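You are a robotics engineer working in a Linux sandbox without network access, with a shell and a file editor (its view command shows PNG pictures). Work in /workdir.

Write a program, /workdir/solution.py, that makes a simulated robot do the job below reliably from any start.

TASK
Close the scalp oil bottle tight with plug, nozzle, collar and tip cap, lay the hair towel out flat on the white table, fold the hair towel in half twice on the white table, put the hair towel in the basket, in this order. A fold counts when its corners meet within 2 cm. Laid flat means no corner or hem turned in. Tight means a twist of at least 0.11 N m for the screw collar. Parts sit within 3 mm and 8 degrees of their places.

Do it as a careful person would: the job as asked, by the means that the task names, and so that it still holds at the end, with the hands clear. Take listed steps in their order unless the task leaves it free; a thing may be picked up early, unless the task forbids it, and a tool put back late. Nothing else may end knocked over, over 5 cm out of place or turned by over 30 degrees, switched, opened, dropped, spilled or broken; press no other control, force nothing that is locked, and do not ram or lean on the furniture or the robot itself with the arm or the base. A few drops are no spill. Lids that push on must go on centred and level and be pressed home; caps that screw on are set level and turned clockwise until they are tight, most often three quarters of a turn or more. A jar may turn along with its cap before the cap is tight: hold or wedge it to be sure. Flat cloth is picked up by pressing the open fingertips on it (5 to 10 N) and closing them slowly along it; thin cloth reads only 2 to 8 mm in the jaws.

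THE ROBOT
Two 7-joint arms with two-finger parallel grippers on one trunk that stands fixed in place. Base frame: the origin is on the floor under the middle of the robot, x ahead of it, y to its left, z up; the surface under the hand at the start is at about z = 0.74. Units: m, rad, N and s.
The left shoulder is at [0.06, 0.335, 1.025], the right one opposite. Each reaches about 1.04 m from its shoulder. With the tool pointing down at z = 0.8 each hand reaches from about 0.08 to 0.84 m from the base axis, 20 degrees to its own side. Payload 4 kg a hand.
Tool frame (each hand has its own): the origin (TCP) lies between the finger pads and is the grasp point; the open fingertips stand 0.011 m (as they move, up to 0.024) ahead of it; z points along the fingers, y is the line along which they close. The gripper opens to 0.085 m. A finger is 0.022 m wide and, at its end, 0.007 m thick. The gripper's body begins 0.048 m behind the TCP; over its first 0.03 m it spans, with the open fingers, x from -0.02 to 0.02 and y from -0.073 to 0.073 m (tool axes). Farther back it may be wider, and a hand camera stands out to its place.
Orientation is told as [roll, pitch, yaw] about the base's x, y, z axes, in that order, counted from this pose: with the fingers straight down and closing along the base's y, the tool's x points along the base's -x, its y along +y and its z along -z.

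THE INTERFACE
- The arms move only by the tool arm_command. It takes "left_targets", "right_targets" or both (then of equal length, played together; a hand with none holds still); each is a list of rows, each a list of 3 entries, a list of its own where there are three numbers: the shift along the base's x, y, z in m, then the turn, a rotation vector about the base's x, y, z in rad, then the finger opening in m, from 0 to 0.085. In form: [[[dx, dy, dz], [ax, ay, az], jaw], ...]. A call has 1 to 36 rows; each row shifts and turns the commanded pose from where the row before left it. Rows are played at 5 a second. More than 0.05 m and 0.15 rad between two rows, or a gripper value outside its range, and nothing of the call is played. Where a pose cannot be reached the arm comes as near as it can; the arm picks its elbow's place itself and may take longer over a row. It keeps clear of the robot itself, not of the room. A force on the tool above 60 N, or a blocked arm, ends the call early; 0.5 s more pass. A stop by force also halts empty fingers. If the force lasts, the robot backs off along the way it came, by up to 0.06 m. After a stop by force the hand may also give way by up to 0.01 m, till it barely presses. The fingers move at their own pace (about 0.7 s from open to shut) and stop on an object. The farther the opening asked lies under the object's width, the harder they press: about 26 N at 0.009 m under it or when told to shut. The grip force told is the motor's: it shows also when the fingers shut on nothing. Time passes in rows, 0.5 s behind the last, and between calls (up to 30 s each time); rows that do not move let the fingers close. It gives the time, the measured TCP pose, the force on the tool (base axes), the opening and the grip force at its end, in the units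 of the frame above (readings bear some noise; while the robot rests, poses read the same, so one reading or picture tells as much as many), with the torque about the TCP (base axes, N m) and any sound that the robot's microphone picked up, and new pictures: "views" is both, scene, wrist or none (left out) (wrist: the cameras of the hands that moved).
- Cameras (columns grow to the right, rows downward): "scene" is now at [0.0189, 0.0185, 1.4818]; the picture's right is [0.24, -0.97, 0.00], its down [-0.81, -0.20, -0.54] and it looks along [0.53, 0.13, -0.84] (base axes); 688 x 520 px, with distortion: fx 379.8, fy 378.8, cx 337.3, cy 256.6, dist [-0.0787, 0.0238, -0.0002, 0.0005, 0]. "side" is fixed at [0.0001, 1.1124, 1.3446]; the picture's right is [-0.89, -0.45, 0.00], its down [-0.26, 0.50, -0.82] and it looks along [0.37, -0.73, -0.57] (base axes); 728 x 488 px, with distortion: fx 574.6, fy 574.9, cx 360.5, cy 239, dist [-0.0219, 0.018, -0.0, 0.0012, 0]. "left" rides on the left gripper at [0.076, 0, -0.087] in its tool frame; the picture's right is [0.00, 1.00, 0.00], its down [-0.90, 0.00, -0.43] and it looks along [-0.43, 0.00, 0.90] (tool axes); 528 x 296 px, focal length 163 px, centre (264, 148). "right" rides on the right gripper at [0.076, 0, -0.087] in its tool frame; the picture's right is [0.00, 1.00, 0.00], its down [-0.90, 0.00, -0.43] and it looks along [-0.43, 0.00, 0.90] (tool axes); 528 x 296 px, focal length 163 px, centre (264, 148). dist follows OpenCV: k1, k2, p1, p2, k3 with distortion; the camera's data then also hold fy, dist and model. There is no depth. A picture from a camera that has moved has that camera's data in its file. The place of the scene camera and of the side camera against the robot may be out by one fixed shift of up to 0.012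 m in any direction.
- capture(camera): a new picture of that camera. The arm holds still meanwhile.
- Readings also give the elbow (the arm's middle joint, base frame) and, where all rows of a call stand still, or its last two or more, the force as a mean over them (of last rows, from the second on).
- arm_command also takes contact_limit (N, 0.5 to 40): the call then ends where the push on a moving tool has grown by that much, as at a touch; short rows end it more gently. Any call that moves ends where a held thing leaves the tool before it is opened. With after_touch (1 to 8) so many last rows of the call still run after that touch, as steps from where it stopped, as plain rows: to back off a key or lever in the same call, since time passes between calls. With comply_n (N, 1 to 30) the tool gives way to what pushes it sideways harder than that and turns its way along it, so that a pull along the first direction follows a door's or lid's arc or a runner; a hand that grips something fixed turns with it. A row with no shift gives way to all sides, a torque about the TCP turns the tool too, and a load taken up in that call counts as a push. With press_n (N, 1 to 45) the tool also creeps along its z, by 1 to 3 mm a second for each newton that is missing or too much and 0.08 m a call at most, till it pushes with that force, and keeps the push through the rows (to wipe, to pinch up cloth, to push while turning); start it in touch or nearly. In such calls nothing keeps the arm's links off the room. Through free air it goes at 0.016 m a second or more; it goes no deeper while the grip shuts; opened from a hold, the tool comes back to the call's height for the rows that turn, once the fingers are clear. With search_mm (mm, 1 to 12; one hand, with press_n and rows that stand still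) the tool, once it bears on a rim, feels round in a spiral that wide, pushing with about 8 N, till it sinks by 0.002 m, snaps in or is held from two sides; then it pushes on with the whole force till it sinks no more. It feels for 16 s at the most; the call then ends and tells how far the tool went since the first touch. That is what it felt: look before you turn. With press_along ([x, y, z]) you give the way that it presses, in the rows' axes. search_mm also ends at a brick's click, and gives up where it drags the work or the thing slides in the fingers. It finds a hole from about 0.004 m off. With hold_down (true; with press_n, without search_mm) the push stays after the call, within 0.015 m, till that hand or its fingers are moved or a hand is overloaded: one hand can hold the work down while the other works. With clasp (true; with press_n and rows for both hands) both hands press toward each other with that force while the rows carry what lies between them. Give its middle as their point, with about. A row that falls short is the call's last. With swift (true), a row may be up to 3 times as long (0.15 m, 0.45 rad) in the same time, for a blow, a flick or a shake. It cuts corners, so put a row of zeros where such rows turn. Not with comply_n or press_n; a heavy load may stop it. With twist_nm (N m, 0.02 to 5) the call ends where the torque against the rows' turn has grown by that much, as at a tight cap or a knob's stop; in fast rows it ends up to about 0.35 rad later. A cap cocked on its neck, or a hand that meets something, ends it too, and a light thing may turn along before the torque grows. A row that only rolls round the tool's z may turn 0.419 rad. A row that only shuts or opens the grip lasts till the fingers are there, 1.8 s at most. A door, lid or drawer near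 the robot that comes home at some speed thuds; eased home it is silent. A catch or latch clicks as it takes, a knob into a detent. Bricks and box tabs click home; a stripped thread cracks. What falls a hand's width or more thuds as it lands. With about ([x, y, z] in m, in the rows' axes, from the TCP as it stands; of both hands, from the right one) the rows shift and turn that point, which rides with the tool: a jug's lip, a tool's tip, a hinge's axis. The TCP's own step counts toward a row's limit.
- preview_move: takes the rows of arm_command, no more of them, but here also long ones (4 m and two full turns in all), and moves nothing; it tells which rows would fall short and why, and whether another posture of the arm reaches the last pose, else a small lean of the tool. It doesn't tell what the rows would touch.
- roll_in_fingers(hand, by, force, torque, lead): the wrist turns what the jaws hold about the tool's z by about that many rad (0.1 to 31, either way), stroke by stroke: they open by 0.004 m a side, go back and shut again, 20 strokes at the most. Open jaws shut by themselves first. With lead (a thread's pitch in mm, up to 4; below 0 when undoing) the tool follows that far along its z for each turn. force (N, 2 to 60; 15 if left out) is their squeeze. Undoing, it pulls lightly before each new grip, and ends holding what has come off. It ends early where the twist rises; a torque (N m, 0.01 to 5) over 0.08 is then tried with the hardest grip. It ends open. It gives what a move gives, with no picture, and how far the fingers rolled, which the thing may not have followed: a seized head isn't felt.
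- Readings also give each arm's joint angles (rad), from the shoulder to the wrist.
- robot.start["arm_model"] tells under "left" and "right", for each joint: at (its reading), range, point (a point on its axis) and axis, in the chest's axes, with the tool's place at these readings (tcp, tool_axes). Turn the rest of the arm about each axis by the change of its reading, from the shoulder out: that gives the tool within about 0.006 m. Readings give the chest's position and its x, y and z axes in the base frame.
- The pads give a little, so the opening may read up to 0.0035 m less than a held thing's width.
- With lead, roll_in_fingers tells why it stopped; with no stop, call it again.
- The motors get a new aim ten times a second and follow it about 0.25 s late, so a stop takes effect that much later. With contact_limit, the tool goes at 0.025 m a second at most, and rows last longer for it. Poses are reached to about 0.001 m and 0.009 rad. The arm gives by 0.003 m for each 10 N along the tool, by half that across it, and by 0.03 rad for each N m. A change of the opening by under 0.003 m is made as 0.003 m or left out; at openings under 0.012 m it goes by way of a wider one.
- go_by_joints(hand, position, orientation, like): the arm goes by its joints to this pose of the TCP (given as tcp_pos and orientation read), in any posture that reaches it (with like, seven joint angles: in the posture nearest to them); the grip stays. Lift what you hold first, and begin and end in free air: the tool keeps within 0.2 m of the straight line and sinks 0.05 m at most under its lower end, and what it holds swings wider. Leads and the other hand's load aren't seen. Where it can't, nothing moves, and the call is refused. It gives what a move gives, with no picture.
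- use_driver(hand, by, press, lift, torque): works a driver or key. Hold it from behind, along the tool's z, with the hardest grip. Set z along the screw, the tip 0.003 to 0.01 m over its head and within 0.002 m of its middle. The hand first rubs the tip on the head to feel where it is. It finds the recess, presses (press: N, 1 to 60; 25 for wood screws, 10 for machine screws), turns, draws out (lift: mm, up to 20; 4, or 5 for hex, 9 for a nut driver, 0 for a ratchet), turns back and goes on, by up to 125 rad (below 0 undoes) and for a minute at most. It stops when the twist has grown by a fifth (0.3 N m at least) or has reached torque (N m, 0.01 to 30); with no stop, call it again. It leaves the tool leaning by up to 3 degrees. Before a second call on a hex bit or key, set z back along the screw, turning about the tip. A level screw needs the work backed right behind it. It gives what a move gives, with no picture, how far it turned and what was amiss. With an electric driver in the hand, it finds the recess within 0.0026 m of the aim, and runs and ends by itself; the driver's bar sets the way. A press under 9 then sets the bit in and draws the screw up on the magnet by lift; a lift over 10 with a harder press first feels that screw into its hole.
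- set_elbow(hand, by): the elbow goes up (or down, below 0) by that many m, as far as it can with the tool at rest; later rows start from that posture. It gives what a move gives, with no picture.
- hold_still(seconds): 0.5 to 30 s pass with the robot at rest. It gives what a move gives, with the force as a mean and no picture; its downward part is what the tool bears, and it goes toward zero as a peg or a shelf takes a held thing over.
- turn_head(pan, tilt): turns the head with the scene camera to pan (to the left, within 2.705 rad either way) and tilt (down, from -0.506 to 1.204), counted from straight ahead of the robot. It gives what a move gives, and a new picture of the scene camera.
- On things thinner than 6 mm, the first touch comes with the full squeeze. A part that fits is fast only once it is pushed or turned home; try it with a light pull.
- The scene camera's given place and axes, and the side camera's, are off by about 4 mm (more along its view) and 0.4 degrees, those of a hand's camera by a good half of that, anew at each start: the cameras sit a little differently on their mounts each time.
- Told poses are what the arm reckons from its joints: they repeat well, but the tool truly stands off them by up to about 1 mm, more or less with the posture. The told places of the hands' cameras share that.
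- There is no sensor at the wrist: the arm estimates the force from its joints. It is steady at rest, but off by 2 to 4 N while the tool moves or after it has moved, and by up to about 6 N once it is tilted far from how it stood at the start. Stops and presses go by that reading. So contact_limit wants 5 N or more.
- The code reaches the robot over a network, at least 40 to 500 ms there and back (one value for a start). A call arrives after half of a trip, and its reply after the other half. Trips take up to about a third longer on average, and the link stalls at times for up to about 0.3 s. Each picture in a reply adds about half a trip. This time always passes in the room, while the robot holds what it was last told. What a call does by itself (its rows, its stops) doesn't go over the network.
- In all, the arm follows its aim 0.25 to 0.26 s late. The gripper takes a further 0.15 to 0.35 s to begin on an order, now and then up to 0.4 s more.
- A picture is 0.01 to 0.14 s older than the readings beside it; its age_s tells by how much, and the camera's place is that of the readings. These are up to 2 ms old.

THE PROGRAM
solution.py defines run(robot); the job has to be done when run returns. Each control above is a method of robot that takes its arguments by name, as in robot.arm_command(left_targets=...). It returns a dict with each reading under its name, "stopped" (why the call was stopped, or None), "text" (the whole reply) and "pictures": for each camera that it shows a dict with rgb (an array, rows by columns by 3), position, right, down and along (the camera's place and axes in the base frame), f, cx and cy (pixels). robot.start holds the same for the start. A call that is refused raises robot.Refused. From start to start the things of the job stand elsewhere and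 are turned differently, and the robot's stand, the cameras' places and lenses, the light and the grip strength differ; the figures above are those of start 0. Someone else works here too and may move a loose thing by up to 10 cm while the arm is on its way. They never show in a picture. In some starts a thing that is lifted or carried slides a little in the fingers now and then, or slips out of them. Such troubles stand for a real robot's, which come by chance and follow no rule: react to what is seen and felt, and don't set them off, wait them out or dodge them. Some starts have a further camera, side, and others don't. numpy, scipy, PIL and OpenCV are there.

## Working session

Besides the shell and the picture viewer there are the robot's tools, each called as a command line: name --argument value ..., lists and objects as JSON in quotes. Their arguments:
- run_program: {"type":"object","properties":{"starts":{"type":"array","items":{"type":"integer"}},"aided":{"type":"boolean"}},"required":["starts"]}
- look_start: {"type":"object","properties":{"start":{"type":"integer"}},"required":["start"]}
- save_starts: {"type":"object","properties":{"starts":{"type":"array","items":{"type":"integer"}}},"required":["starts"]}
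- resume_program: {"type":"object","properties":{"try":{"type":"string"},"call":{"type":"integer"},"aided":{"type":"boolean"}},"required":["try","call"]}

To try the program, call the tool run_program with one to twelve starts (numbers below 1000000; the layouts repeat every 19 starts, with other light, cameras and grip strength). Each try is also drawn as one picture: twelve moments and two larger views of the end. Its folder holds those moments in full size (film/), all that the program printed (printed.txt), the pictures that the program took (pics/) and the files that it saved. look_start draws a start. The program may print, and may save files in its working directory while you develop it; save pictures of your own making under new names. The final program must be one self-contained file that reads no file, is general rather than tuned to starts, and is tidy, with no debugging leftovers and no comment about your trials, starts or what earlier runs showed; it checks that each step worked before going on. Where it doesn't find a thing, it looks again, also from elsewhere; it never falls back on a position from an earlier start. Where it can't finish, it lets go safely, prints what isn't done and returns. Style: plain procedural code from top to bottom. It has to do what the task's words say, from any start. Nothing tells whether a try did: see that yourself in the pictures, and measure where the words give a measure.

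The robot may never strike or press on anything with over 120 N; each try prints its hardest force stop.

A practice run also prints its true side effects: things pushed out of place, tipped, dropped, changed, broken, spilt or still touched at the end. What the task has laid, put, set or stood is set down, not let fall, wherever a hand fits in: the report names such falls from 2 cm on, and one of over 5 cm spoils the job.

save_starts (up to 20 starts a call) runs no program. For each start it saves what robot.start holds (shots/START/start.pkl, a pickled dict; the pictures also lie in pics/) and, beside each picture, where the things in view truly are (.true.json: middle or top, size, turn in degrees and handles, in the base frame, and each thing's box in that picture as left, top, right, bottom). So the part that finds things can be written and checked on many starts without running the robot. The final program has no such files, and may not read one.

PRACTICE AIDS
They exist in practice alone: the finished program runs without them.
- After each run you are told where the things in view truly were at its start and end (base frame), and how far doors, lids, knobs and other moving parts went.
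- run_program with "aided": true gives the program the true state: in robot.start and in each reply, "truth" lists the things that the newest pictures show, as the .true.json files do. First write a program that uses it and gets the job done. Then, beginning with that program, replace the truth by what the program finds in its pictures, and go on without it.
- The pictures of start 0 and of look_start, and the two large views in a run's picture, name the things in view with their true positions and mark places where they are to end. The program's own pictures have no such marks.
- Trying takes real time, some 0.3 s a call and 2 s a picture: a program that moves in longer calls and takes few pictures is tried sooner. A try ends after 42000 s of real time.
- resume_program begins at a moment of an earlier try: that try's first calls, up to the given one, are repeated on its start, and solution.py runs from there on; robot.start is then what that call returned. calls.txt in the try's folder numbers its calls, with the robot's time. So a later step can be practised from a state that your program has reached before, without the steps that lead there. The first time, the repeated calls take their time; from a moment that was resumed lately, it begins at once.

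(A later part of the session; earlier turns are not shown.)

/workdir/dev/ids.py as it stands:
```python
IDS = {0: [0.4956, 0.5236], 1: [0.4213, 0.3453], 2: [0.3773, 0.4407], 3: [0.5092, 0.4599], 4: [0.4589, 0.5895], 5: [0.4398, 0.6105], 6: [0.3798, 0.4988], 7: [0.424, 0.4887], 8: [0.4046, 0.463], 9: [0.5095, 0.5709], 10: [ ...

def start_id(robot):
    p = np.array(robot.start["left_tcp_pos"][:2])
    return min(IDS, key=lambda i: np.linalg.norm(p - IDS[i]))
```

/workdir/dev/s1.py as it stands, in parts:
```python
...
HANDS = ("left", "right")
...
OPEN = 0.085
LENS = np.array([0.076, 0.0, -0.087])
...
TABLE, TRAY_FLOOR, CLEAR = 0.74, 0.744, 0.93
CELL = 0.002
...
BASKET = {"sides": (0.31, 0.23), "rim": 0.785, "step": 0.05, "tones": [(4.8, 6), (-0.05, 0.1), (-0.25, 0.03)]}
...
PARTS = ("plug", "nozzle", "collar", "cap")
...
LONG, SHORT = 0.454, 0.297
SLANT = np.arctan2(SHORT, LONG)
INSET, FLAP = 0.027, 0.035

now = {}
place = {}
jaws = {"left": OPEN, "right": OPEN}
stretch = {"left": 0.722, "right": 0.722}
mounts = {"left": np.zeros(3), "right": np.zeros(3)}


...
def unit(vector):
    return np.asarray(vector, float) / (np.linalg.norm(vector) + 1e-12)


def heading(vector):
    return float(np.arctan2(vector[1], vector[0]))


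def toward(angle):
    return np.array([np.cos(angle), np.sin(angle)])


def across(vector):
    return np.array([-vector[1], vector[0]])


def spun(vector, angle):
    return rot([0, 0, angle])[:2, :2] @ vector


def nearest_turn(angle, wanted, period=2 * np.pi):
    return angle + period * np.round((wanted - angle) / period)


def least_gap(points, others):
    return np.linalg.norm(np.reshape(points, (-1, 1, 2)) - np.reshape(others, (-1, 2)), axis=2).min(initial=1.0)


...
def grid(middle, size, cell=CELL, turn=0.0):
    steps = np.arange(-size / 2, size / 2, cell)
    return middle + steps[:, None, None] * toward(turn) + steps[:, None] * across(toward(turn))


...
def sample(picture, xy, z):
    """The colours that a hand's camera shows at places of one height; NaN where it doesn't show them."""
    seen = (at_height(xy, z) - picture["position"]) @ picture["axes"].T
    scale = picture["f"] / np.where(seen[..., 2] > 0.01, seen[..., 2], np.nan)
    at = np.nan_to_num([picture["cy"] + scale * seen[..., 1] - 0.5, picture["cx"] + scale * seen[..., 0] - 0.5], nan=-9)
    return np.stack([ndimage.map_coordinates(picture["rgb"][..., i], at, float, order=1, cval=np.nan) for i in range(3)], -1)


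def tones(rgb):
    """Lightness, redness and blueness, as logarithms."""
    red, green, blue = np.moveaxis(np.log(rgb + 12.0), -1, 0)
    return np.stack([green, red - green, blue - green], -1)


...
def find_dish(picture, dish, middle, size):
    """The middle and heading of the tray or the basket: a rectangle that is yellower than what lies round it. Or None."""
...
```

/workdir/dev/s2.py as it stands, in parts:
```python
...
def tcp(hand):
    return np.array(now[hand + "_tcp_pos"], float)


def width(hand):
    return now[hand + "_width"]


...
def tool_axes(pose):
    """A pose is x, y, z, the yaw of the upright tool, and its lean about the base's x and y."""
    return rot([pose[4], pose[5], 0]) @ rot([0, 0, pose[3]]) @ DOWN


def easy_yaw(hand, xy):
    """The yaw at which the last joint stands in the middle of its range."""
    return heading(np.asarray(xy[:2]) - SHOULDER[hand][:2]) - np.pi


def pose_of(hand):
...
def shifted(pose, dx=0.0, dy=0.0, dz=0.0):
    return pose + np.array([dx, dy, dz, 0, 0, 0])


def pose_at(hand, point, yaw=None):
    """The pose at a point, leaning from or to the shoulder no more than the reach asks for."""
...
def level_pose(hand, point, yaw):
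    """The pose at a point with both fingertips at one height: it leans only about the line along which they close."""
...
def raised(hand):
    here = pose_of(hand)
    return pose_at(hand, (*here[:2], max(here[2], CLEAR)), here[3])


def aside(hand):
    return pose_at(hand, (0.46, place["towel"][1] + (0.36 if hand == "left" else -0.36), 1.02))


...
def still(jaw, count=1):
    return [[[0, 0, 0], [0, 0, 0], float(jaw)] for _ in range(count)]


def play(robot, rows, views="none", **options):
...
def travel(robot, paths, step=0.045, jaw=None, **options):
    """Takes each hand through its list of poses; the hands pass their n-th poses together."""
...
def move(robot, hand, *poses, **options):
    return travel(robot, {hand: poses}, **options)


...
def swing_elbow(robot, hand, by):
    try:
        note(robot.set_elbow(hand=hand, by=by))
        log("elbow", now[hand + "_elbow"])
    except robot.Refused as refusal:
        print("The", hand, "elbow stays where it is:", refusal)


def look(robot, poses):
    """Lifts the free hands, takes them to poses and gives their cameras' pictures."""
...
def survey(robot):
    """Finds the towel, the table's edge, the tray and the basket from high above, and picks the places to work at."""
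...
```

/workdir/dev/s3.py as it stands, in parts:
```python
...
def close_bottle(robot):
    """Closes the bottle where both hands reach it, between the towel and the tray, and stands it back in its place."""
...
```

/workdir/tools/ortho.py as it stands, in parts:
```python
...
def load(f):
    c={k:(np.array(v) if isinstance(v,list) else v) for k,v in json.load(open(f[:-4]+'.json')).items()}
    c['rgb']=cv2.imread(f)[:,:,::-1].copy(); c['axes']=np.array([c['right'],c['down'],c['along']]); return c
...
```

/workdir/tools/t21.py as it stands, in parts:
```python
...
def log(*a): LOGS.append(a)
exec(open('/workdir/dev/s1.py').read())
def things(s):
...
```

```bash
cd /workdir; cat > dev/s4.py <<'EOF'


# The towel's shape

def towel_outline(picture, middle, z):
    """The towel's outline, anticlockwise with a point every 2 mm, or None."""
    xy = grid(middle, 0.8)
    rgb = sample(picture, xy, z)
    _, red, blue = np.moveaxis(tones(rgb), -1, 0)
    mask = ndimage.binary_opening((red < -0.2) & (blue - red > 0.2), np.ones((3, 3)))
    if mask.sum() * CELL ** 2 < 0.008:
        return None
    green = rgb[..., 1] - rgb[..., 0]
    mask |= ndimage.binary_dilation(mask, iterations=3) & (green > 0.4 * np.median(green[mask]))
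    mask = cv2.morphologyEx(mask.astype(np.uint8), cv2.MORPH_CLOSE, cv2.getStructuringElement(cv2.MORPH_ELLIPSE, (9, 9)))
    best = max(cv2.findContours(mask, cv2.RETR_EXTERNAL, cv2.CHAIN_APPROX_NONE)[0], key=cv2.contourArea)
    line = ndimage.gaussian_filter1d(xy[best[:, 0, 1], best[:, 0, 0]], 1.5, axis=0, mode="wrap")
    if cv2.contourArea(line.astype(np.float32), True) < 0:
        line = line[::-1]
    along = np.r_[0, np.cumsum(np.linalg.norm(np.diff(line, axis=0), axis=1))]
    return np.stack([np.interp(np.arange(0, along[-1], CELL), along, line[:, i]) for i in range(2)], 1)


def edge_gap(picture, point, outward, z, reach):
    """How far outward of a point the towel's edge runs; NaN if none is seen within reach."""
    steps = np.arange(-reach - 0.008, reach + 0.008, 0.0005)
    rgb = sample(picture, point + steps[:, None, None] * outward + np.linspace(-0.008, 0.008, 5)[:, None] * across(outward), z).mean(1)
    last = max(np.flatnonzero(tones(rgb)[:, 1] < -0.18), default=0)
    if not 16 <= last < len(steps) - 16:
        return np.nan
    green = (rgb[:, 1] - rgb[:, 0])[last - 16:last + 16]
    return steps[last - 16] + 0.0005 * np.sum(green > (green[:6].mean() + green[-6:].mean()) / 2)


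def corner_seen(picture, guess, outwards, z, reach):
    """The corner of the towel near a guess, from the two edges that face outwards, or None."""
    gaps = []
    for inside in (reach + 0.012, INSET):
        for out, other in (outwards, outwards[::-1]):
            gaps.append(edge_gap(picture, guess - inside * other, out, z, reach))
            guess = guess + out * np.nan_to_num(gaps[-1])
    log("   gaps", (np.array(gaps) * 1000).round(1), (guess * 1000).round(1))
    return None if np.isnan(gaps).reshape(2, 2).all(0).any() else guess


def tips_of(outline):
    """The outline's tips: index, place, inner angle and the heading into the cloth."""
    count = int(0.045 / CELL)
    onward, back = np.roll(outline, -count, 0) - outline, np.roll(outline, count, 0) - outline
    start = np.arctan2(onward[:, 1], onward[:, 0])
    angle = (np.arctan2(back[:, 1], back[:, 0]) - start) % (2 * np.pi)
    sharpest = (angle == ndimage.minimum_filter1d(angle, 2 * count, mode="wrap")) & (angle < max(2.3, angle.min() + 0.01))
    return [{"at": i, "xy": outline[i], "angle": angle[i], "into": start[i] + angle[i] / 2} for i in np.flatnonzero(sharpest)]


def straight_hems(outline):
    """The hems that run straight from tip to tip, with the heading and length of the cloth behind them."""
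    hems = []
    for first, second in itertools.permutations(tips_of(outline), 2):
        chord = second["xy"] - first["xy"]
        inward, span = across(unit(chord)), np.linalg.norm(chord)
        between = np.roll(outline, -first["at"], 0)[:(second["at"] - first["at"]) % len(outline) + 1]
        bulge = np.abs((between - first["xy"]) @ inward).max()
        blunt = [abs(tip["angle"] - 1.62) for tip in (first, second)]
        length, leg, trail = (SHORT, LONG, 0.0) if span < 0.34 else (LONG, SHORT, -np.pi / 2)
        lack = length - 0.006 - span
        flaw = abs(lack) + bulge + 0.03 * sum(blunt)
        if bulge < 0.04 and min(blunt) < 0.45 and ((outline - first["xy"]) @ inward).max() > 0.72 * leg:
            hems.append({"tips": (first, second), "body": heading(inward), "leg": leg, "trail": trail, "lack": lack,
                         "flaw": flaw, "clean": flaw < 0.05 and max(blunt) < 0.45})
    return hems


def four_corners(outline):
    """The corners of the four straight sides that fit an outline: near right, far right, far left and near left."""
    box = cv2.boxPoints(cv2.minAreaRect(outline.astype(np.float32))).astype(float)
    along = unit(max(np.roll(box, -1, 0) - box, key=lambda side: unit(side)[0]))
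    axes = np.array([along, across(along)])
    local = outline @ axes.T
    low, high = local.min(0), local.max(0)
    side = np.argmin(np.hstack([local - low, high - local]), 1)
    inner = np.abs(local - (low + high) / 2) < (high - low) / 2 - 0.02
    lines = np.ones((4, 3))
    for k in range(4):
        own = local[(side == k) & inner[:, 1 - k % 2]]
        slope, offset = np.polyfit(own[:, 1 - k % 2], own[:, k % 2], 1) if len(own) > 9 else (0, np.r_[low, high][k])
        lines[k, 1 - k % 2], lines[k, 2] = -slope, offset
    return np.array([np.linalg.solve(lines[[k, k - 3], :2], lines[[k, k - 3], 2]) for k in range(4)]) @ axes


def has_shape(outline, folds):
    """Whether the towel has the straight sides, the full corners and the size that it has after so many folds."""
    if outline is None:
        return False
    shape, corners = SHAPES[folds], four_corners(outline)
    sides = np.linalg.norm(np.roll(corners, -1, 0) - corners, axis=1)
    bulge = max(abs(cv2.pointPolygonTest(corners.astype(np.float32), point.tolist(), True)) for point in outline)
    gap = max(bulge, *[least_gap(outline, corner) for corner in corners])
    log("shape?", folds, sides.round(3), round(gap, 4))
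    return gap < shape["gap"] and np.abs(sides - 2 * shape["sides"]).max() < shape["slack"]


def look_at_towel(robot, folds):
    """The outline of the towel as the left camera sees it from above, or None."""
    shape = SHAPES[folds]
    for offset in ((0, 0), (-0.05, -0.15), (-0.05, 0.15)):
        middle, z = place["towel"] + shape["middle"] + offset, TABLE + 0.004 * (folds + 1)
        above = pose_at("left", (middle[0], middle[1] + 0.02, shape["height"]), -np.pi / 2)
        outline = towel_outline(look(robot, {"left": above, "right": aside("right")})["left"], middle, z)
        seen(outline, now["pictures"]["left"], middle, z)
        if outline is not None:
            break
    return outline


# Holding the towel

def at_tip(tip):
    """A grip is a place and the heading along which the fingers close."""
    return {"xy": tip["xy"] + 0.042 * toward(tip["into"]), "closing": tip["into"] + np.pi / 2}


def on_hem(corner, other, body, depth, inset=INSET):
    """The grip on a hem next to a corner, with what a closer look at that corner needs."""
    outwards = (-toward(body), across(toward(body)) * np.sign((corner - other) @ across(toward(body))))
    return {"xy": corner - depth * outwards[0] - inset * outwards[1], "closing": body, "corner": corner, "outwards": outwards}


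def middle_of(grips):
    return np.mean([grip["xy"] for grip in grips.values()], 0)


def grip_yaws(grips, end, turn):
    """For each hand the yaw that closes the fingers as wanted, suits its wrist and keeps its camera off the other hand."""
    def cost(yaws):
        strain, spots = 0, []
        for (hand, grip), yaw in zip(grips.items(), yaws):
            last = end + spun(grip["xy"] - middle_of(grips), turn)
            strain += max(abs(yaw - easy_yaw(hand, grip["xy"])), abs(yaw + turn - easy_yaw(hand, last))) ** 3
            spots.append([grip["xy"], grip["xy"] - LENS[0] * toward(yaw)])
        return strain + 1000 * max(0, 0.13 - least_gap(spots[0], spots[1:]))

    choices = [nearest_turn(grip["closing"] - np.pi / 2, -np.pi, np.pi) + np.array([-np.pi, 0, np.pi]) for grip in grips.values()]
    return dict(zip(grips, min(itertools.product(*choices), key=cost)))


def pinch(robot, grips, yaws, layers):
    """Looks again at the grips from close by, presses the open fingertips on the cloth and closes them along it.

    On several layers the hand follows the closing, so that the finger on the cloth stays put and the layers don't slide."""
    jaw, press, height, tilt = {1: (0.058, 8, 0.031, 0), 2: (0.07, 11, 0.037, 0.05), 4: (0.075, 15, 0.047, 0.15)}[layers]

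    def over(hand, z):
        lean = -tilt * across(toward(grips[hand]["closing"]))
        return level_pose(hand, (*grips[hand]["xy"], TABLE + z), yaws[hand]) + [0, 0, 0, 0, *lean]

    travel(robot, {hand: [over(hand, 0.19), over(hand, 0.11)] for hand in grips}, jaw=jaw, views="wrist")
    for hand, grip in grips.items():
        if now["stopped"] or np.linalg.norm(tcp(hand) - over(hand, 0.11)[:3]) > 0.03:
            return False
        if "corner" in grip:
            corner = corner_seen(now["pictures"][hand], grip["corner"], grip["outwards"], TABLE + 0.003 * layers, 0.02)
            if corner is not None:
                grip["xy"] = grip["xy"] + corner - grip["corner"]
            elif layers > 1:
                return False
    travel(robot, {hand: [over(hand, height + 0.03), over(hand, height)] for hand in grips}, step=0.02)
    if layers == 1:
        steps = [(jaw, 0)] * 6 + [(gap, 0) for gap in np.linspace(jaw, 0.028, 5)[1:]] + [(0, 0)]
    else:
        gaps = np.arange(jaw - 0.004, 0.006 * layers, -0.004)
        steps = [(jaw, 0)] * 6 + [(gaps[0], 0.0003)] + [(gap, 0.002) for gap in gaps[1:]] + [(0, 0.002)] * 2 + [(0, 0)] * 2
    for grip in grips.values():
        grip["xy"] = grip["xy"] + sum(shift for _, shift in steps) * toward(grip["closing"])
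    for _ in range(4):
        rows = {hand: [[[*(shift * toward(grip["closing"])).tolist(), 0], [0, 0, 0], float(gap)] for gap, shift in steps]
                for hand, grip in grips.items()}
        if not play(robot, rows, press_n=press)["stopped"]:
            break
        steps = [step for step in steps[:-1] if step[0] < max(map(width, grips))] + [(0, 0)]
    show("pinched", *grips)
    return all(map(holds, grips)) and min(map(width, grips)) > 0.0015 * layers


def let_go(robot, hands, sweep=None):
    """Opens the fingers and lifts them; a sweep on the way brushes the pinched hem over."""
    play(robot, {hand: still(0.058 if sweep is None else 0.03) for hand in hands})
    if sweep is not None:
        travel(robot, {hand: [shifted(pose_of(hand), *sweep)] for hand in hands}, step=0.01, jaw=0.058)
    travel(robot, {hand: [shifted(pose_of(hand), dz=0.1)] for hand in hands}, step=0.03)


def carry(robot, hold, stations, **options):
    """Takes the hands that hold the towel through stations of their middle: place, height over the table and turn."""
    paths = {hand: [pose_at(hand, (*(xy + spun(arm, turn)), TABLE + z), yaw + turn) for xy, z, turn in stations]
             for hand, (arm, yaw) in hold.items()}
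    travel(robot, paths, **options)
    carried(hold, options)
    return not now["stopped"] and all(map(holds, hold))


def put_back(robot):
    """Lays the towel back on the table with a hand that still has it."""
    log("RECOVER")
    hand = next(filter(holds, HANDS), None)
    free = [other for other in HANDS if other != hand]
    play(robot, {other: still(OPEN) for other in free})
    travel(robot, {other: [raised(other), aside(other)] for other in free})
    if hand:
        way, hold = toward(SLANT if hand == "left" else -SLANT), {hand: (np.zeros(2), pose_of(hand)[3])}
        carry(robot, hold, [(tcp(hand)[:2], 0.4, 0), (place["towel"] - 0.2 * way, 0.54, 0)], step=0.03)
        carry(robot, hold, [(place["towel"] + 0.225 * way, 0.035, 0)], step=0.02)
        let_go(robot, [hand])


def bring(robot, hold, stations, step=0.015, **options):
    """Carries the towel, and puts it back if that fails."""
    brought = carry(robot, hold, stations, step=step, **options)
    if not brought:
        put_back(robot)
    return brought


def take_hold(robot, grips, end, turn=0.0, layers=1, wider=0.0):
    """Pinches the towel and lifts it a little, to carry it to end and turn it on the way.

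    Gives each hand's offset from the middle of the grips and its yaw, as they are to be there, or None."""
    if pinch(robot, grips, grip_yaws(grips, end, turn), layers):
        arms = {hand: grip["xy"] - middle_of(grips) for hand, grip in grips.items()}
        hold = {hand: (spun(arm + wider / 2 * unit(arm), turn), pose_of(hand)[3] + turn) for hand, arm in arms.items()}
        if carry(robot, hold, [(middle_of(grips), 0.055, -turn)], step=0.02):
            return hold
    log("MISSED")
    let_go(robot, grips)
    return None


def take_up(robot, grips, body, trail, start, top, rise, wider=0.0, layers=1):
    """Lifts the towel by rise toward its body and lets it hang from top over start. The heading body is turned to trail."""
    turn = nearest_turn(trail - body, 0)
    over = middle_of(grips) + rise * toward(body)
    hold = take_hold(robot, grips, start, turn, layers, wider)
    if hold is None or not bring(robot, hold, [(over, top, -turn), ((over + start) / 2, top, -turn / 2), (start, top, 0)], 0.03):
        return None
    play(robot, {hand: still(0, 6) for hand in grips})
    return hold


# Laying the towel out

def trail_out(robot, grips, body, tail, trail, reach, drag, rise, wider=0.0):
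    """Takes the towel up and trails it out: its tail ends at tail, toward the heading trail, and the hands reach before it."""
    way = [(-drag - 0.02, reach + 0.037), (0.015 - drag, reach + 0.003), (0.045, reach - 0.02),
           (reach - 0.075, 0.09), (reach - 0.025, 0.045), (reach, 0.035)]
    stations = [(tail - gone * toward(trail), z, 0) for gone, z in way]
    hold = take_up(robot, grips, body, trail, stations[0][0], reach + 0.05, rise, wider)
    if hold is None or not bring(robot, hold, stations):
        return False
    let_go(robot, grips)
    return True


def lay_by_tip(robot, tip):
    return trail_out(robot, {"left": at_tip(tip)}, tip["into"], place["towel"] - 0.235 * toward(SLANT), SLANT + np.pi, 0.46, 0.055, 0.09)


def lay_by_diagonal(robot, ends):
    left, right = sorted(ends, key=lambda tip: -tip["xy"] @ toward(1.0))
    line, trail = left["xy"] - right["xy"], SLANT + np.pi / 2
    grips, wider = {"left": at_tip(left), "right": at_tip(right)}, np.clip(0.55 - np.linalg.norm(line), 0, 0.04)
    return trail_out(robot, grips, heading(across(line)), place["towel"] + 0.24 * toward(trail), trail, 0.24, 0, 0, wider)


def lay_by_hem(robot, hem, depth):
    """Lays the towel out by its near hem, toward the robot, or by its left one, toward the left."""
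    lack, leg, trail = hem["lack"], hem["leg"], hem["trail"]
    turned_in = hem["clean"] and lack > 0.014
    inset = min(lack + 0.015, 0.05) if turned_in else INSET
    grips = {hand: at_tip(tip) if tip["angle"] < 1.2 else on_hem(tip["xy"], other["xy"], hem["body"], depth, inset)
             for hand, (tip, other) in zip(HANDS, (hem["tips"], hem["tips"][::-1]))}
    tail = place["towel"] + leg / 2 * toward(trail) - [0, 0 if leg == SHORT else 0.02 if hem["clean"] else 0.035]
    reach = leg - FLAP - (0 if hem["clean"] else 0.01)
    wider = 0.006 if turned_in else np.clip(lack + 0.002, 0, 0.012)
    if leg == LONG:
        return trail_out(robot, grips, hem["body"], tail, trail, reach, 0.01, leg / 2, wider)
    # The right wrist works next to the left upper arm here, so the left arm stays bent with its elbow swung out.
    stretch["left"] = 0.65
    move(robot, "left", level_pose("left", (*grips["left"]["xy"], CLEAR), -np.pi))
    swing_elbow(robot, "left", -0.13)
    laid = trail_out(robot, grips, hem["body"], tail, trail, reach, 0.01, leg / 2, wider)
    move(robot, "right", shifted(pose_of("right"), dy=-0.15), aside("right"))
    swing_elbow(robot, "left", 0.2)
    stretch["left"] = stretch["right"]
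    return laid


def flatten(robot):
    """Lays the towel out by a tip, then by its diagonal, then by its hems until it lies flat. Gives its outline or None."""
    last, misses = None, 0
    for _ in range(14):
        outline = look_at_towel(robot, 0)
        if outline is None or has_shape(outline, 0):
            return outline
        tips = sorted(tips_of(outline), key=lambda tip: -np.linalg.norm(tip["xy"] - outline.mean(0)))
        ends = max(itertools.product(tips, tips), key=lambda pair: np.linalg.norm(pair[0]["xy"] - pair[1]["xy"]))
        hems = straight_hems(outline) if cv2.contourArea(outline.astype(np.float32)) > 0.27 * LONG * SHORT else []
        hems = [hem for hem in hems if np.cos(hem["body"] - hem["trail"]) > 0.5 and hem["trail"] != last
                and (hem["clean"] or (hem["leg"] == LONG and hem["flaw"] < 0.14))]
        if hems and last != "tip" and misses < 3:
            hem = min(hems, key=lambda hem: hem["flaw"] + 0.05 * (not hem["clean"]))
            log("ACTION hem", round(hem["trail"], 1), hem["clean"], round(hem["flaw"], 3), round(hem["lack"], 3))
            step, laid = hem["trail"], lay_by_hem(robot, hem, 0.01 + 0.005 * misses)
        elif last != "diagonal" and misses < 2 and np.linalg.norm(ends[0]["xy"] - ends[1]["xy"]) > 0.485:
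            log("ACTION diagonal")
            step, laid = "diagonal", lay_by_diagonal(robot, ends)
        else:
            tip = min(tips, key=lambda tip: tip["xy"] @ toward(SLANT)) if last == "tip" and not misses else tips[misses % len(tips)]
            log("ACTION tip")
            step, laid = "tip", lay_by_tip(robot, tip)
        last, misses = (step, 0) if laid else (last, misses + 1)
    return None


# Folding the towel and putting it away

def lower_onto(robot, hold, guesses, outwards, z, offsets, way, lead, sweep=None):
    """Looks at the corners that the held ones are to meet, and brings these down on them along a way."""
    targets = {hand: corner_seen(now["pictures"][hand], guesses[hand], outwards[hand], z, 0.06) for hand in HANDS}
    if any(target is None for target in targets.values()):
        put_back(robot)
        return
    targets = {hand: targets[hand] - INSET * outwards[hand][1] + offsets[hand] for hand in HANDS}
    turn = nearest_turn(heading(targets["left"] - targets["right"]) - heading(hold["left"][0]), 0)
    end = np.mean([targets[hand] - spun(hold[hand][0], turn) for hand in lead], 0)
    log("AIM", end.round(4), round(turn, 3))
    if bring(robot, hold, [(end - back * spun(outwards["left"][0], turn), height, turn) for back, height in way], 0.012):
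        let_go(robot, HANDS, sweep)


def fold_once(robot, outline):
    """Takes the towel up by its near hem, combs its tail over the table's edge, lays half of it down and brings the hem back.

    The upper layer is set a little to the left, for the second fold takes that much of the outer layer."""
    right, _, _, left = four_corners(outline)
    body = heading(across(right - left))
    grips = {"left": on_hem(left, right, body, 0.01), "right": on_hem(right, left, body, 0.01)}
    tail, ahead = np.array([place["edge"] + 0.06, place["towel"][1] - 0.007]), toward(0)
    stations = [(tail + gone * ahead, z, 0) for gone, z in ((-0.085, 0.41), (0.06, 0.41), (0.269, 0.2), (0.184, 0.175))]
    hold = take_up(robot, grips, body, 0, stations[0][0], LONG + 0.01, 0.1, 0.002)
    if hold and bring(robot, hold, stations, views="wrist"):
        outwards = {"left": (-ahead, across(ahead)), "right": (-ahead, -across(ahead))}
        guesses = {hand: tail + SHORT / 2 * outwards[hand][1] for hand in HANDS}
        offsets = {hand: np.array([beyond, 0.012]) for hand, beyond in zip(HANDS, V["beyond1"])}
        lower_onto(robot, hold, guesses, outwards, TABLE + 0.003, offsets, V["land1"], HANDS, V["sweep1"])


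def fold_twice(robot, outline):
    """Pinches both layers at the right side and carries them over to the left side."""
    near, far, far_left, near_left = four_corners(outline)
    ahead = across(unit(far - near))
    grips = {"left": on_hem(far, near, heading(ahead), 0.021), "right": on_hem(near, far, heading(ahead), 0.021)}
    hold = take_hold(robot, grips, (near_left + far_left) / 2, layers=2)
    stations = [(middle_of(grips) + gone * ahead, z, 0) for gone, z in ((0.025, 0.075), (0.1, 0.125))]
    if hold and bring(robot, hold, stations, views="wrist"):
        outwards = {hand: (ahead, grips[hand]["outwards"][1]) for hand in HANDS}
        guesses = {"left": far_left - 0.01 * ahead, "right": near_left - 0.01 * ahead}
        offsets = {"left": -0.056 * ahead, "right": -0.06 * ahead}
        way = ((0.042, 0.105), (0.012, 0.072), (0, 0.06))
        lower_onto(robot, hold, guesses, outwards, TABLE + 0.009, offsets, way, ["right"], 0.06 * ahead)


def fold(robot, outline, folds):
    """Makes the next fold, trying again while the towel lies as before. Gives its new outline or None."""
    for _ in range(3):
        (fold_once, fold_twice)[folds](robot, outline)
        outline = look_at_towel(robot, folds + 1)
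        log("FOLD%d" % (folds + 1), now["clock"])
        if has_shape(outline, folds + 1):
            return outline
        outline = look_at_towel(robot, folds)
        if not has_shape(outline, folds):
            break
    return None


def lay_in_basket(robot, outline):
    """Pinches all layers at the near side, next to the corners, and lays the towel into the basket, far side first."""
    right, _, _, left = four_corners(outline)
    body, (middle, turn), inset = heading(across(right - left)), place["basket"], 0.075
    grips = {"right": on_hem(left, right, body, 0.02, inset)}
    way = ((-0.012, 0.275), (-0.008, 0.215), (0.03, 0.175), (0.11, 0.1), (0.155, 0.06), (0.172, 0.05))
    stations = [(middle + spun([LONG / 4 - gone, SHORT / 4 - inset], turn), z, 0) for gone, z in way]
    hold = take_up(robot, grips, body, turn, stations[0][0], stations[0][1], 0.1, layers=4)
    if hold:
        carry(robot, hold, stations[1:], step=0.015)
        let_go(robot, grips)
    return hold is not None


def look_at_basket(robot):
    """Notes where the basket stands, and tells whether the towel lies wholly in it, still folded."""
    for x, y in (aside("right")[:2], place["basket"][0] - [0.04, 0]):
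        picture = look(robot, {"left": aside("left"), "right": pose_at("right", (x, y, 1.02), -np.pi)})["right"]
        outline = towel_outline(picture, place["basket"][0], TABLE + 0.02)
        seen(outline, picture, place["basket"][0], TABLE + 0.02)
        middle, turn = place["basket"]
        if outline is not None and (np.abs(spun((outline - middle).T, -turn)).max(1) < np.array(BASKET["sides"]) / 2).all():
            return True
        basket = find_dish(picture, BASKET, middle, 0.6)
        if basket:
            place["basket"] = basket
            break
    return False


def stow(robot, outline):
    """Puts the folded towel in the basket, trying again while it lies folded on the table."""
    for _ in range(3):
        look_at_basket(robot)
        if lay_in_basket(robot, outline) and look_at_basket(robot):
            return True
        outline = look_at_towel(robot, 2)
        if not has_shape(outline, 2):
            break
    return False
EOF
cat > dev/s5.py <<'EOF'


# The job

def do_job(robot):
    """Does the steps in their order, and starts over with the towel where a fold comes undone. Gives how many are done."""
    if not survey(robot):
        print("The towel, the tray or the basket is not to be seen.")
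        return 0
    if not close_bottle(robot):
        return 0
    log("BOTTLE", now["clock"])
    for _ in range(4):
        outline = flatten(robot)
        if outline is None:
            return 1
        log("FLAT", now["clock"])
        for folds in (0, 1):
            if outline is not None:
                outline = fold(robot, outline, folds)
        if outline is not None and stow(robot, outline):
            return 4
    return 2 if outline is None else 3


def hands_off(robot):
    """Sets down what is still held, opens the fingers and draws the hands back."""
    for hand in filter(holds, HANDS):
        move(robot, hand, shifted(pose_of(hand), dz=TABLE + 0.03 - tcp(hand)[2]), step=0.005, contact_limit=8)
    for hand in HANDS:
        if tcp(hand)[2] < CLEAR - 0.01 or not jaws[hand]:
            play(robot, {hand: still(OPEN)})
            move(robot, hand, shifted(pose_of(hand), *(-0.1 * tool_axes(pose_of(hand))[:, 2])))


def run(robot):
    steps = ("close the bottle", "lay the towel out flat", "fold it twice", "put it in the basket")
    done = 0
    try:
        done = do_job(robot)
    except robot.Refused as refusal:
        print("The robot refused a move:", refusal)
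    hands_off(robot)
    print("Not done: " + ", ".join(steps[done:]) + "." if steps[done:] else "The job is done.")
EOF
python3 - <<'EOF'
import re
p='/workdir/dev/s1.py'; s=open(p).read()
s=s.replace('''INSET, FLAP = 0.027, 0.035
''','''INSET, FLAP = 0.027, 0.035

# The towel after no, one and two folds: its sides along x and y, the slack on them, how far its outline may stray from
# them, where it lies from the towel's place and the height from which it is looked at.
SHAPES = (dict(sides=[LONG, SHORT], slack=0.012, gap=0.012, middle=(0, 0), height=1.12),
          dict(sides=[0.222, 0.3], slack=0.01, gap=0.016, middle=(-0.08, 0), height=1.02),
          dict(sides=[0.23, 0.155], slack=0.013, gap=0.016, middle=(-0.08, 0.07), height=0.98))
''')
open(p,'w').write(s)
EOF
cat > dev/dbg2.py <<'EOF'


import time
T0 = time.time()
V = {"miss": {}, "thumb": False, "beyond1": (0.035, 0.031), "land1": ((0.075, 0.13), (0.03, 0.075), (0, 0.045)), "sweep1": None}
LOG = open("log.txt", "w")
known = {}
count = [0]


def log(*what):
    print(*what, file=LOG, flush=True)


def brief(reply):
    return [l[:200] for l in reply.get("text", "").split("\n") if l and not any(l.startswith(k) for k in ("clock", "left_", "right_", "chest", "head", "left joints", "right joints"))]


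def truth(name):
    return next((t for t in now.get("truth") or [] if name in t["name"]), None)


def watch(reply):
    if reply.get("stopped"):
        log("STOP", reply["clock"], reply["stopped"], *brief(reply))
    elif any("heard" in l for l in brief(reply)):
        log("SOUND", reply["clock"], *brief(reply))
    if not reply.get("pictures"):
        now["truth"] = None


def shortfall(at, options):
    for hand, goal in at.items():
        miss = pose_of(hand) - goal
        if not now["stopped"] and (np.linalg.norm(miss[:3]) > 0.006 or np.linalg.norm(miss[3:]) > 0.05):
            log("SHORT", now["clock"], hand, goal.round(3).tolist(), miss.round(3).tolist(), now[hand + "_joint angles"], *brief(now))


def show(tag, *hands):
    for hand in hands:
        log(tag, "t", now["clock"], "r", round(time.time() - T0), hand[0], pose_of(hand).round(4).tolist(), "F", now[hand + "_force"], "w", now[hand + "_width"], now[hand + "_finger_force"], *brief(now))


def measured(name, xy, share, coloured=None):
    key = {"bottle": "scalp oil bottle", "closed bottle": "collar", "cap": "tip cap"}.get(name.replace("top ", ""), name.replace("top ", ""))
    t = truth(key)
    log("measured", name, now["clock"], xy.round(4), "share", round(share, 2), coloured, t and ("err", ((xy - t["centre"][:2]) * 1000).round(1).tolist(), "z", t["centre"][2]))


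def corners(tag):
    t = truth("hair towel")
    log("  ", tag, now["clock"], t and (np.array(t["own_corners"]) * 1000).round().astype(int).tolist(), t and t["lies_open"], "top", t and t["top_z"])
    return t and np.array(t["own_corners"])


def carried(hold, options):
    log("carry", now["clock"], [(pose_of(hand).round(3).tolist(), width(hand), now[hand + "_force"]) for hand in hold])
    if options.get("views"):
        corners("carried")


def seen(outline, picture, middle, z):
    count[0] += 1
    steps = np.arange(-0.4, 0.4, CELL)
    xy = np.stack(np.meshgrid(middle[0] - steps, middle[1] - steps, indexing="ij"), -1)
    im = np.nan_to_num(sample(picture, xy, z)).clip(0, 255).astype(np.uint8)[..., ::-1].copy()
    px = lambda p: tuple(int(round(v)) for v in ((middle - p[:2] + 0.4) / CELL)[::-1])
    c = corners("look %d" % count[0])
    if outline is not None:
        for tip in tips_of(outline):
            cv2.circle(im, px(tip["xy"]), 4, (0, 0, 255), 1)
        log("   quad", (four_corners(outline) * 1000).round().astype(int).tolist(), "tips", [(t["xy"].round(3).tolist(), round(float(t["angle"]), 2)) for t in tips_of(outline)], "hems", [(round(h["body"], 1), round(float(h["flaw"]), 3)) for h in straight_hems(outline)])
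    if c is not None:
        for p in c:
            cv2.circle(im, px(p), 2, (255, 0, 255), -1)
    cv2.imwrite("look%02d.png" % count[0], im)


EOF
cat > dev/rb.py <<'EOF'


def do_job(robot):
    sid = start_id(robot)
    k = int(abs(robot.start["left_tcp_pos"][0] * 1e4 + robot.start["pictures"]["left"]["rgb"].sum()))
    way = toward(sid * 2.4)
    if sid % 3 == 1:
        V["miss"] = {name: 0.0022 * spun(way, i) for i, name in enumerate(PARTS)}
    V["thumb"] = sid % 4 == 2
    log("START", sid, V["miss"], V["thumb"])
    if not survey(robot):
        return 0
    log("survey", mounts, place["edge"], place["towel"], place["tray"], place["basket"], [(t["name"], t.get("centre")) for t in now.get("truth") or []])
    ok = close_bottle(robot)
    log("BOTTLE", ok, now["clock"])
    return 4 * ok
EOF
cat > tools/mk.sh <<'EOF'
cd /workdir && cat dev/s1.py dev/s2.py dev/s3.py dev/s4.py dev/s5.py dev/dbg2.py dev/ids.py "$@" > solution.py && python3 -m py_compile solution.py
EOF
sh tools/mk.sh dev/rb.py; python3 -m pyflakes solution.py 2>/dev/null | head; python3 - <<'EOF'
import json
print([(t['name'],list(t)) for t in json.load(open('/workdir/shots/0/pics/000_scene.true.json'))['things']])
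EOF
cat tools/ortho.py | head -30; ls runs/024_start0/pics | head -50
```

```text
[('scalp oil bottle', ['name', 'centre', 'size', 'yaw', 'tilt', 'foot_top_z', 'box']), ('nozzle', ['name', 'centre', 'size', 'yaw', 'tilt', 'foot_top_z', 'box']), ('drip plug', ['name', 'centre', 'size', 'yaw', 'tilt', 'foot_top_z', 'box']), ('screw collar', ['name', 'centre', 'size', 'yaw', 'tilt', 'foot_top_z', 'box']), ('tip cap', ['name', 'centre', 'size', 'yaw', 'tilt', 'foot_top_z', 'box']), ('hair towel', ['name', 'centre', 'corners', 'top_z', 'own_corners', 'lies_open', 'box']), ('white table', ['name', 'top', 'size', 'yaw']), ('towel basket', ['name', 'top', 'size', 'yaw']), ('small yellow tray', ['name', 'centre', 'size', 'yaw', 'tilt', 'foot_top_z', 'box']), ('yellow t-shirt', ['name', 'centre', 'corners', 'top_z', 'own_corners', 'lies_open', 'neck', 'box']), ('basket', ['name', 'centre', 'size', 'yaw', 'tilt', 'foot_top_z', 'box'])]
import cv2,json,sys,numpy as np
def load(f):
    c={k:(np.array(v) if isinstance(v,list) else v) for k,v in json.load(open(f[:-4]+'.json')).items()}
    c['rgb']=cv2.imread(f)[:,:,::-1].copy(); c['axes']=np.array([c['right'],c['down'],c['along']]); return c
def project(c,P):
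    d=P-c['position']; z=d@c['along']; x=d@c['right']/z; y=d@c['down']/z
    if 'dist' in c:
        k1,k2,p1,p2,k3=c['dist']; r=x*x+y*y; s=1+k1*r+k2*r*r+k3*r**3
        x,y=x*s+2*p1*x*y+p2*(r+2*x*x),y*s+p1*(r+2*y*y)+2*p2*x*y
    return np.stack([np.where(z>0,c['cx']+c['f']*x,-9),c['cy']+c.get('fy',c['f'])*y],-1)
def ortho(c,x0=0.25,x1=1.05,y0=-0.4,y1=0.7,res=0.0015,z=0.742):
    X,Y=np.meshgrid(np.arange(x1,x0,-res),np.arange(y1,y0,-res),indexing='ij')
    uv=project(c,np.stack([X,Y,X*0+z],-1)).astype(np.float32)
    im=cv2.remap(c['rgb'][:,:,::-1].copy(),uv[...,0],uv[...,1],cv2.INTER_LINEAR)
    for x in np.arange(np.ceil(x0*10)/10,x1,.1):
        v=int((x1-x)/res); cv2.putText(im,'%.1f'%x,(0,v+4),0,.4,(0,0,255))
        for y in np.arange(np.ceil(y0*10)/10,y1,.1): cv2.circle(im,(int((y1-y)/res),v),1,(0,0,255),-1)
    for y in np.arange(np.ceil(y0*10)/10,y1,.1): cv2.putText(im,'%.1f'%y,(int((y1-y)/res)-10,10),0,.4,(0,0,255))
    return im
if __name__=='__main__':
    cv2.imwrite('v/a.png',np.hstack([ortho(load(f)) for f in sys.argv[1:]]))ls: cannot access 'runs/024_start0/pics': No such file or directory
```

```bash
cd /workdir; cat > tools/undef.py <<'EOF'
import sys,ast,builtins,symtable
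src=open(sys.argv[1]).read(); top=symtable.symtable(src,'s','exec')
defined={s.get_name() for s in top.get_symbols() if s.is_assigned() or s.is_imported() or s.is_namespace()}
used=set()
def walk(t):
    for s in t.get_symbols():
        if s.is_referenced() and (s.is_global() or t is top):
            used.add(s.get_name())
            if s.get_name() not in defined and not hasattr(builtins,s.get_name()): print('undefined',s.get_name(),'in',t.get_name())
        if t is not top and s.is_local() and s.is_assigned() and s.get_name() in defined: print('shadow',s.get_name(),'in',t.get_name())
        if t is not top and s.is_parameter() and s.get_name() in defined: print('shadow param',s.get_name(),'in',t.get_name())
    for c in t.get_children(): walk(c)
walk(top); print('unused',defined-used); print('longest',max(map(len,src.split('\n'))),'lines',src.count('\n'))
EOF
python3 tools/undef.py solution.py; ls runs/025_start5 runs/035_start0 | head -40; python3 -c "
import pickle; s=pickle.load(open('shots/0/start.pkl','rb')); print(list(s), list(s['pictures']['left']))"
```

```text
shadow seen in misfit
shadow seen in sample
shadow param count in still
shadow count in play
shadow seen in hold_bottle
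shadow count in tips_of
shadow corners in has_shape
unused {'known', 'run'}
longest 411 lines 1236
runs/025_start5:
calls.txt
film
film.png
pics
printed.txt
solution.py

runs/035_start0:
calls.txt
film
film.png
log.txt
look01.png
look02.png
look03.png
look04.png
look05.png
look06.png
look07.png
pics
printed.txt
solution.py
['stopped', 'text', 'clock', 'left_tcp_pos', 'left_orientation', 'left_force', 'left_moment', 'left_width', 'left_finger_force', 'left_joint angles', 'left_elbow', 'right_tcp_pos', 'right_orientation', 'right_force', 'right_moment', 'right_width', 'right_finger_force', 'right_joint angles', 'right_elbow', 'chest position', 'chest axes', 'head pan, tilt', 'pictures', 'arm_model'] ['position', 'right', 'down', 'along', 'f', 'cx', 'cy', 'age_s', 'rgb']
```

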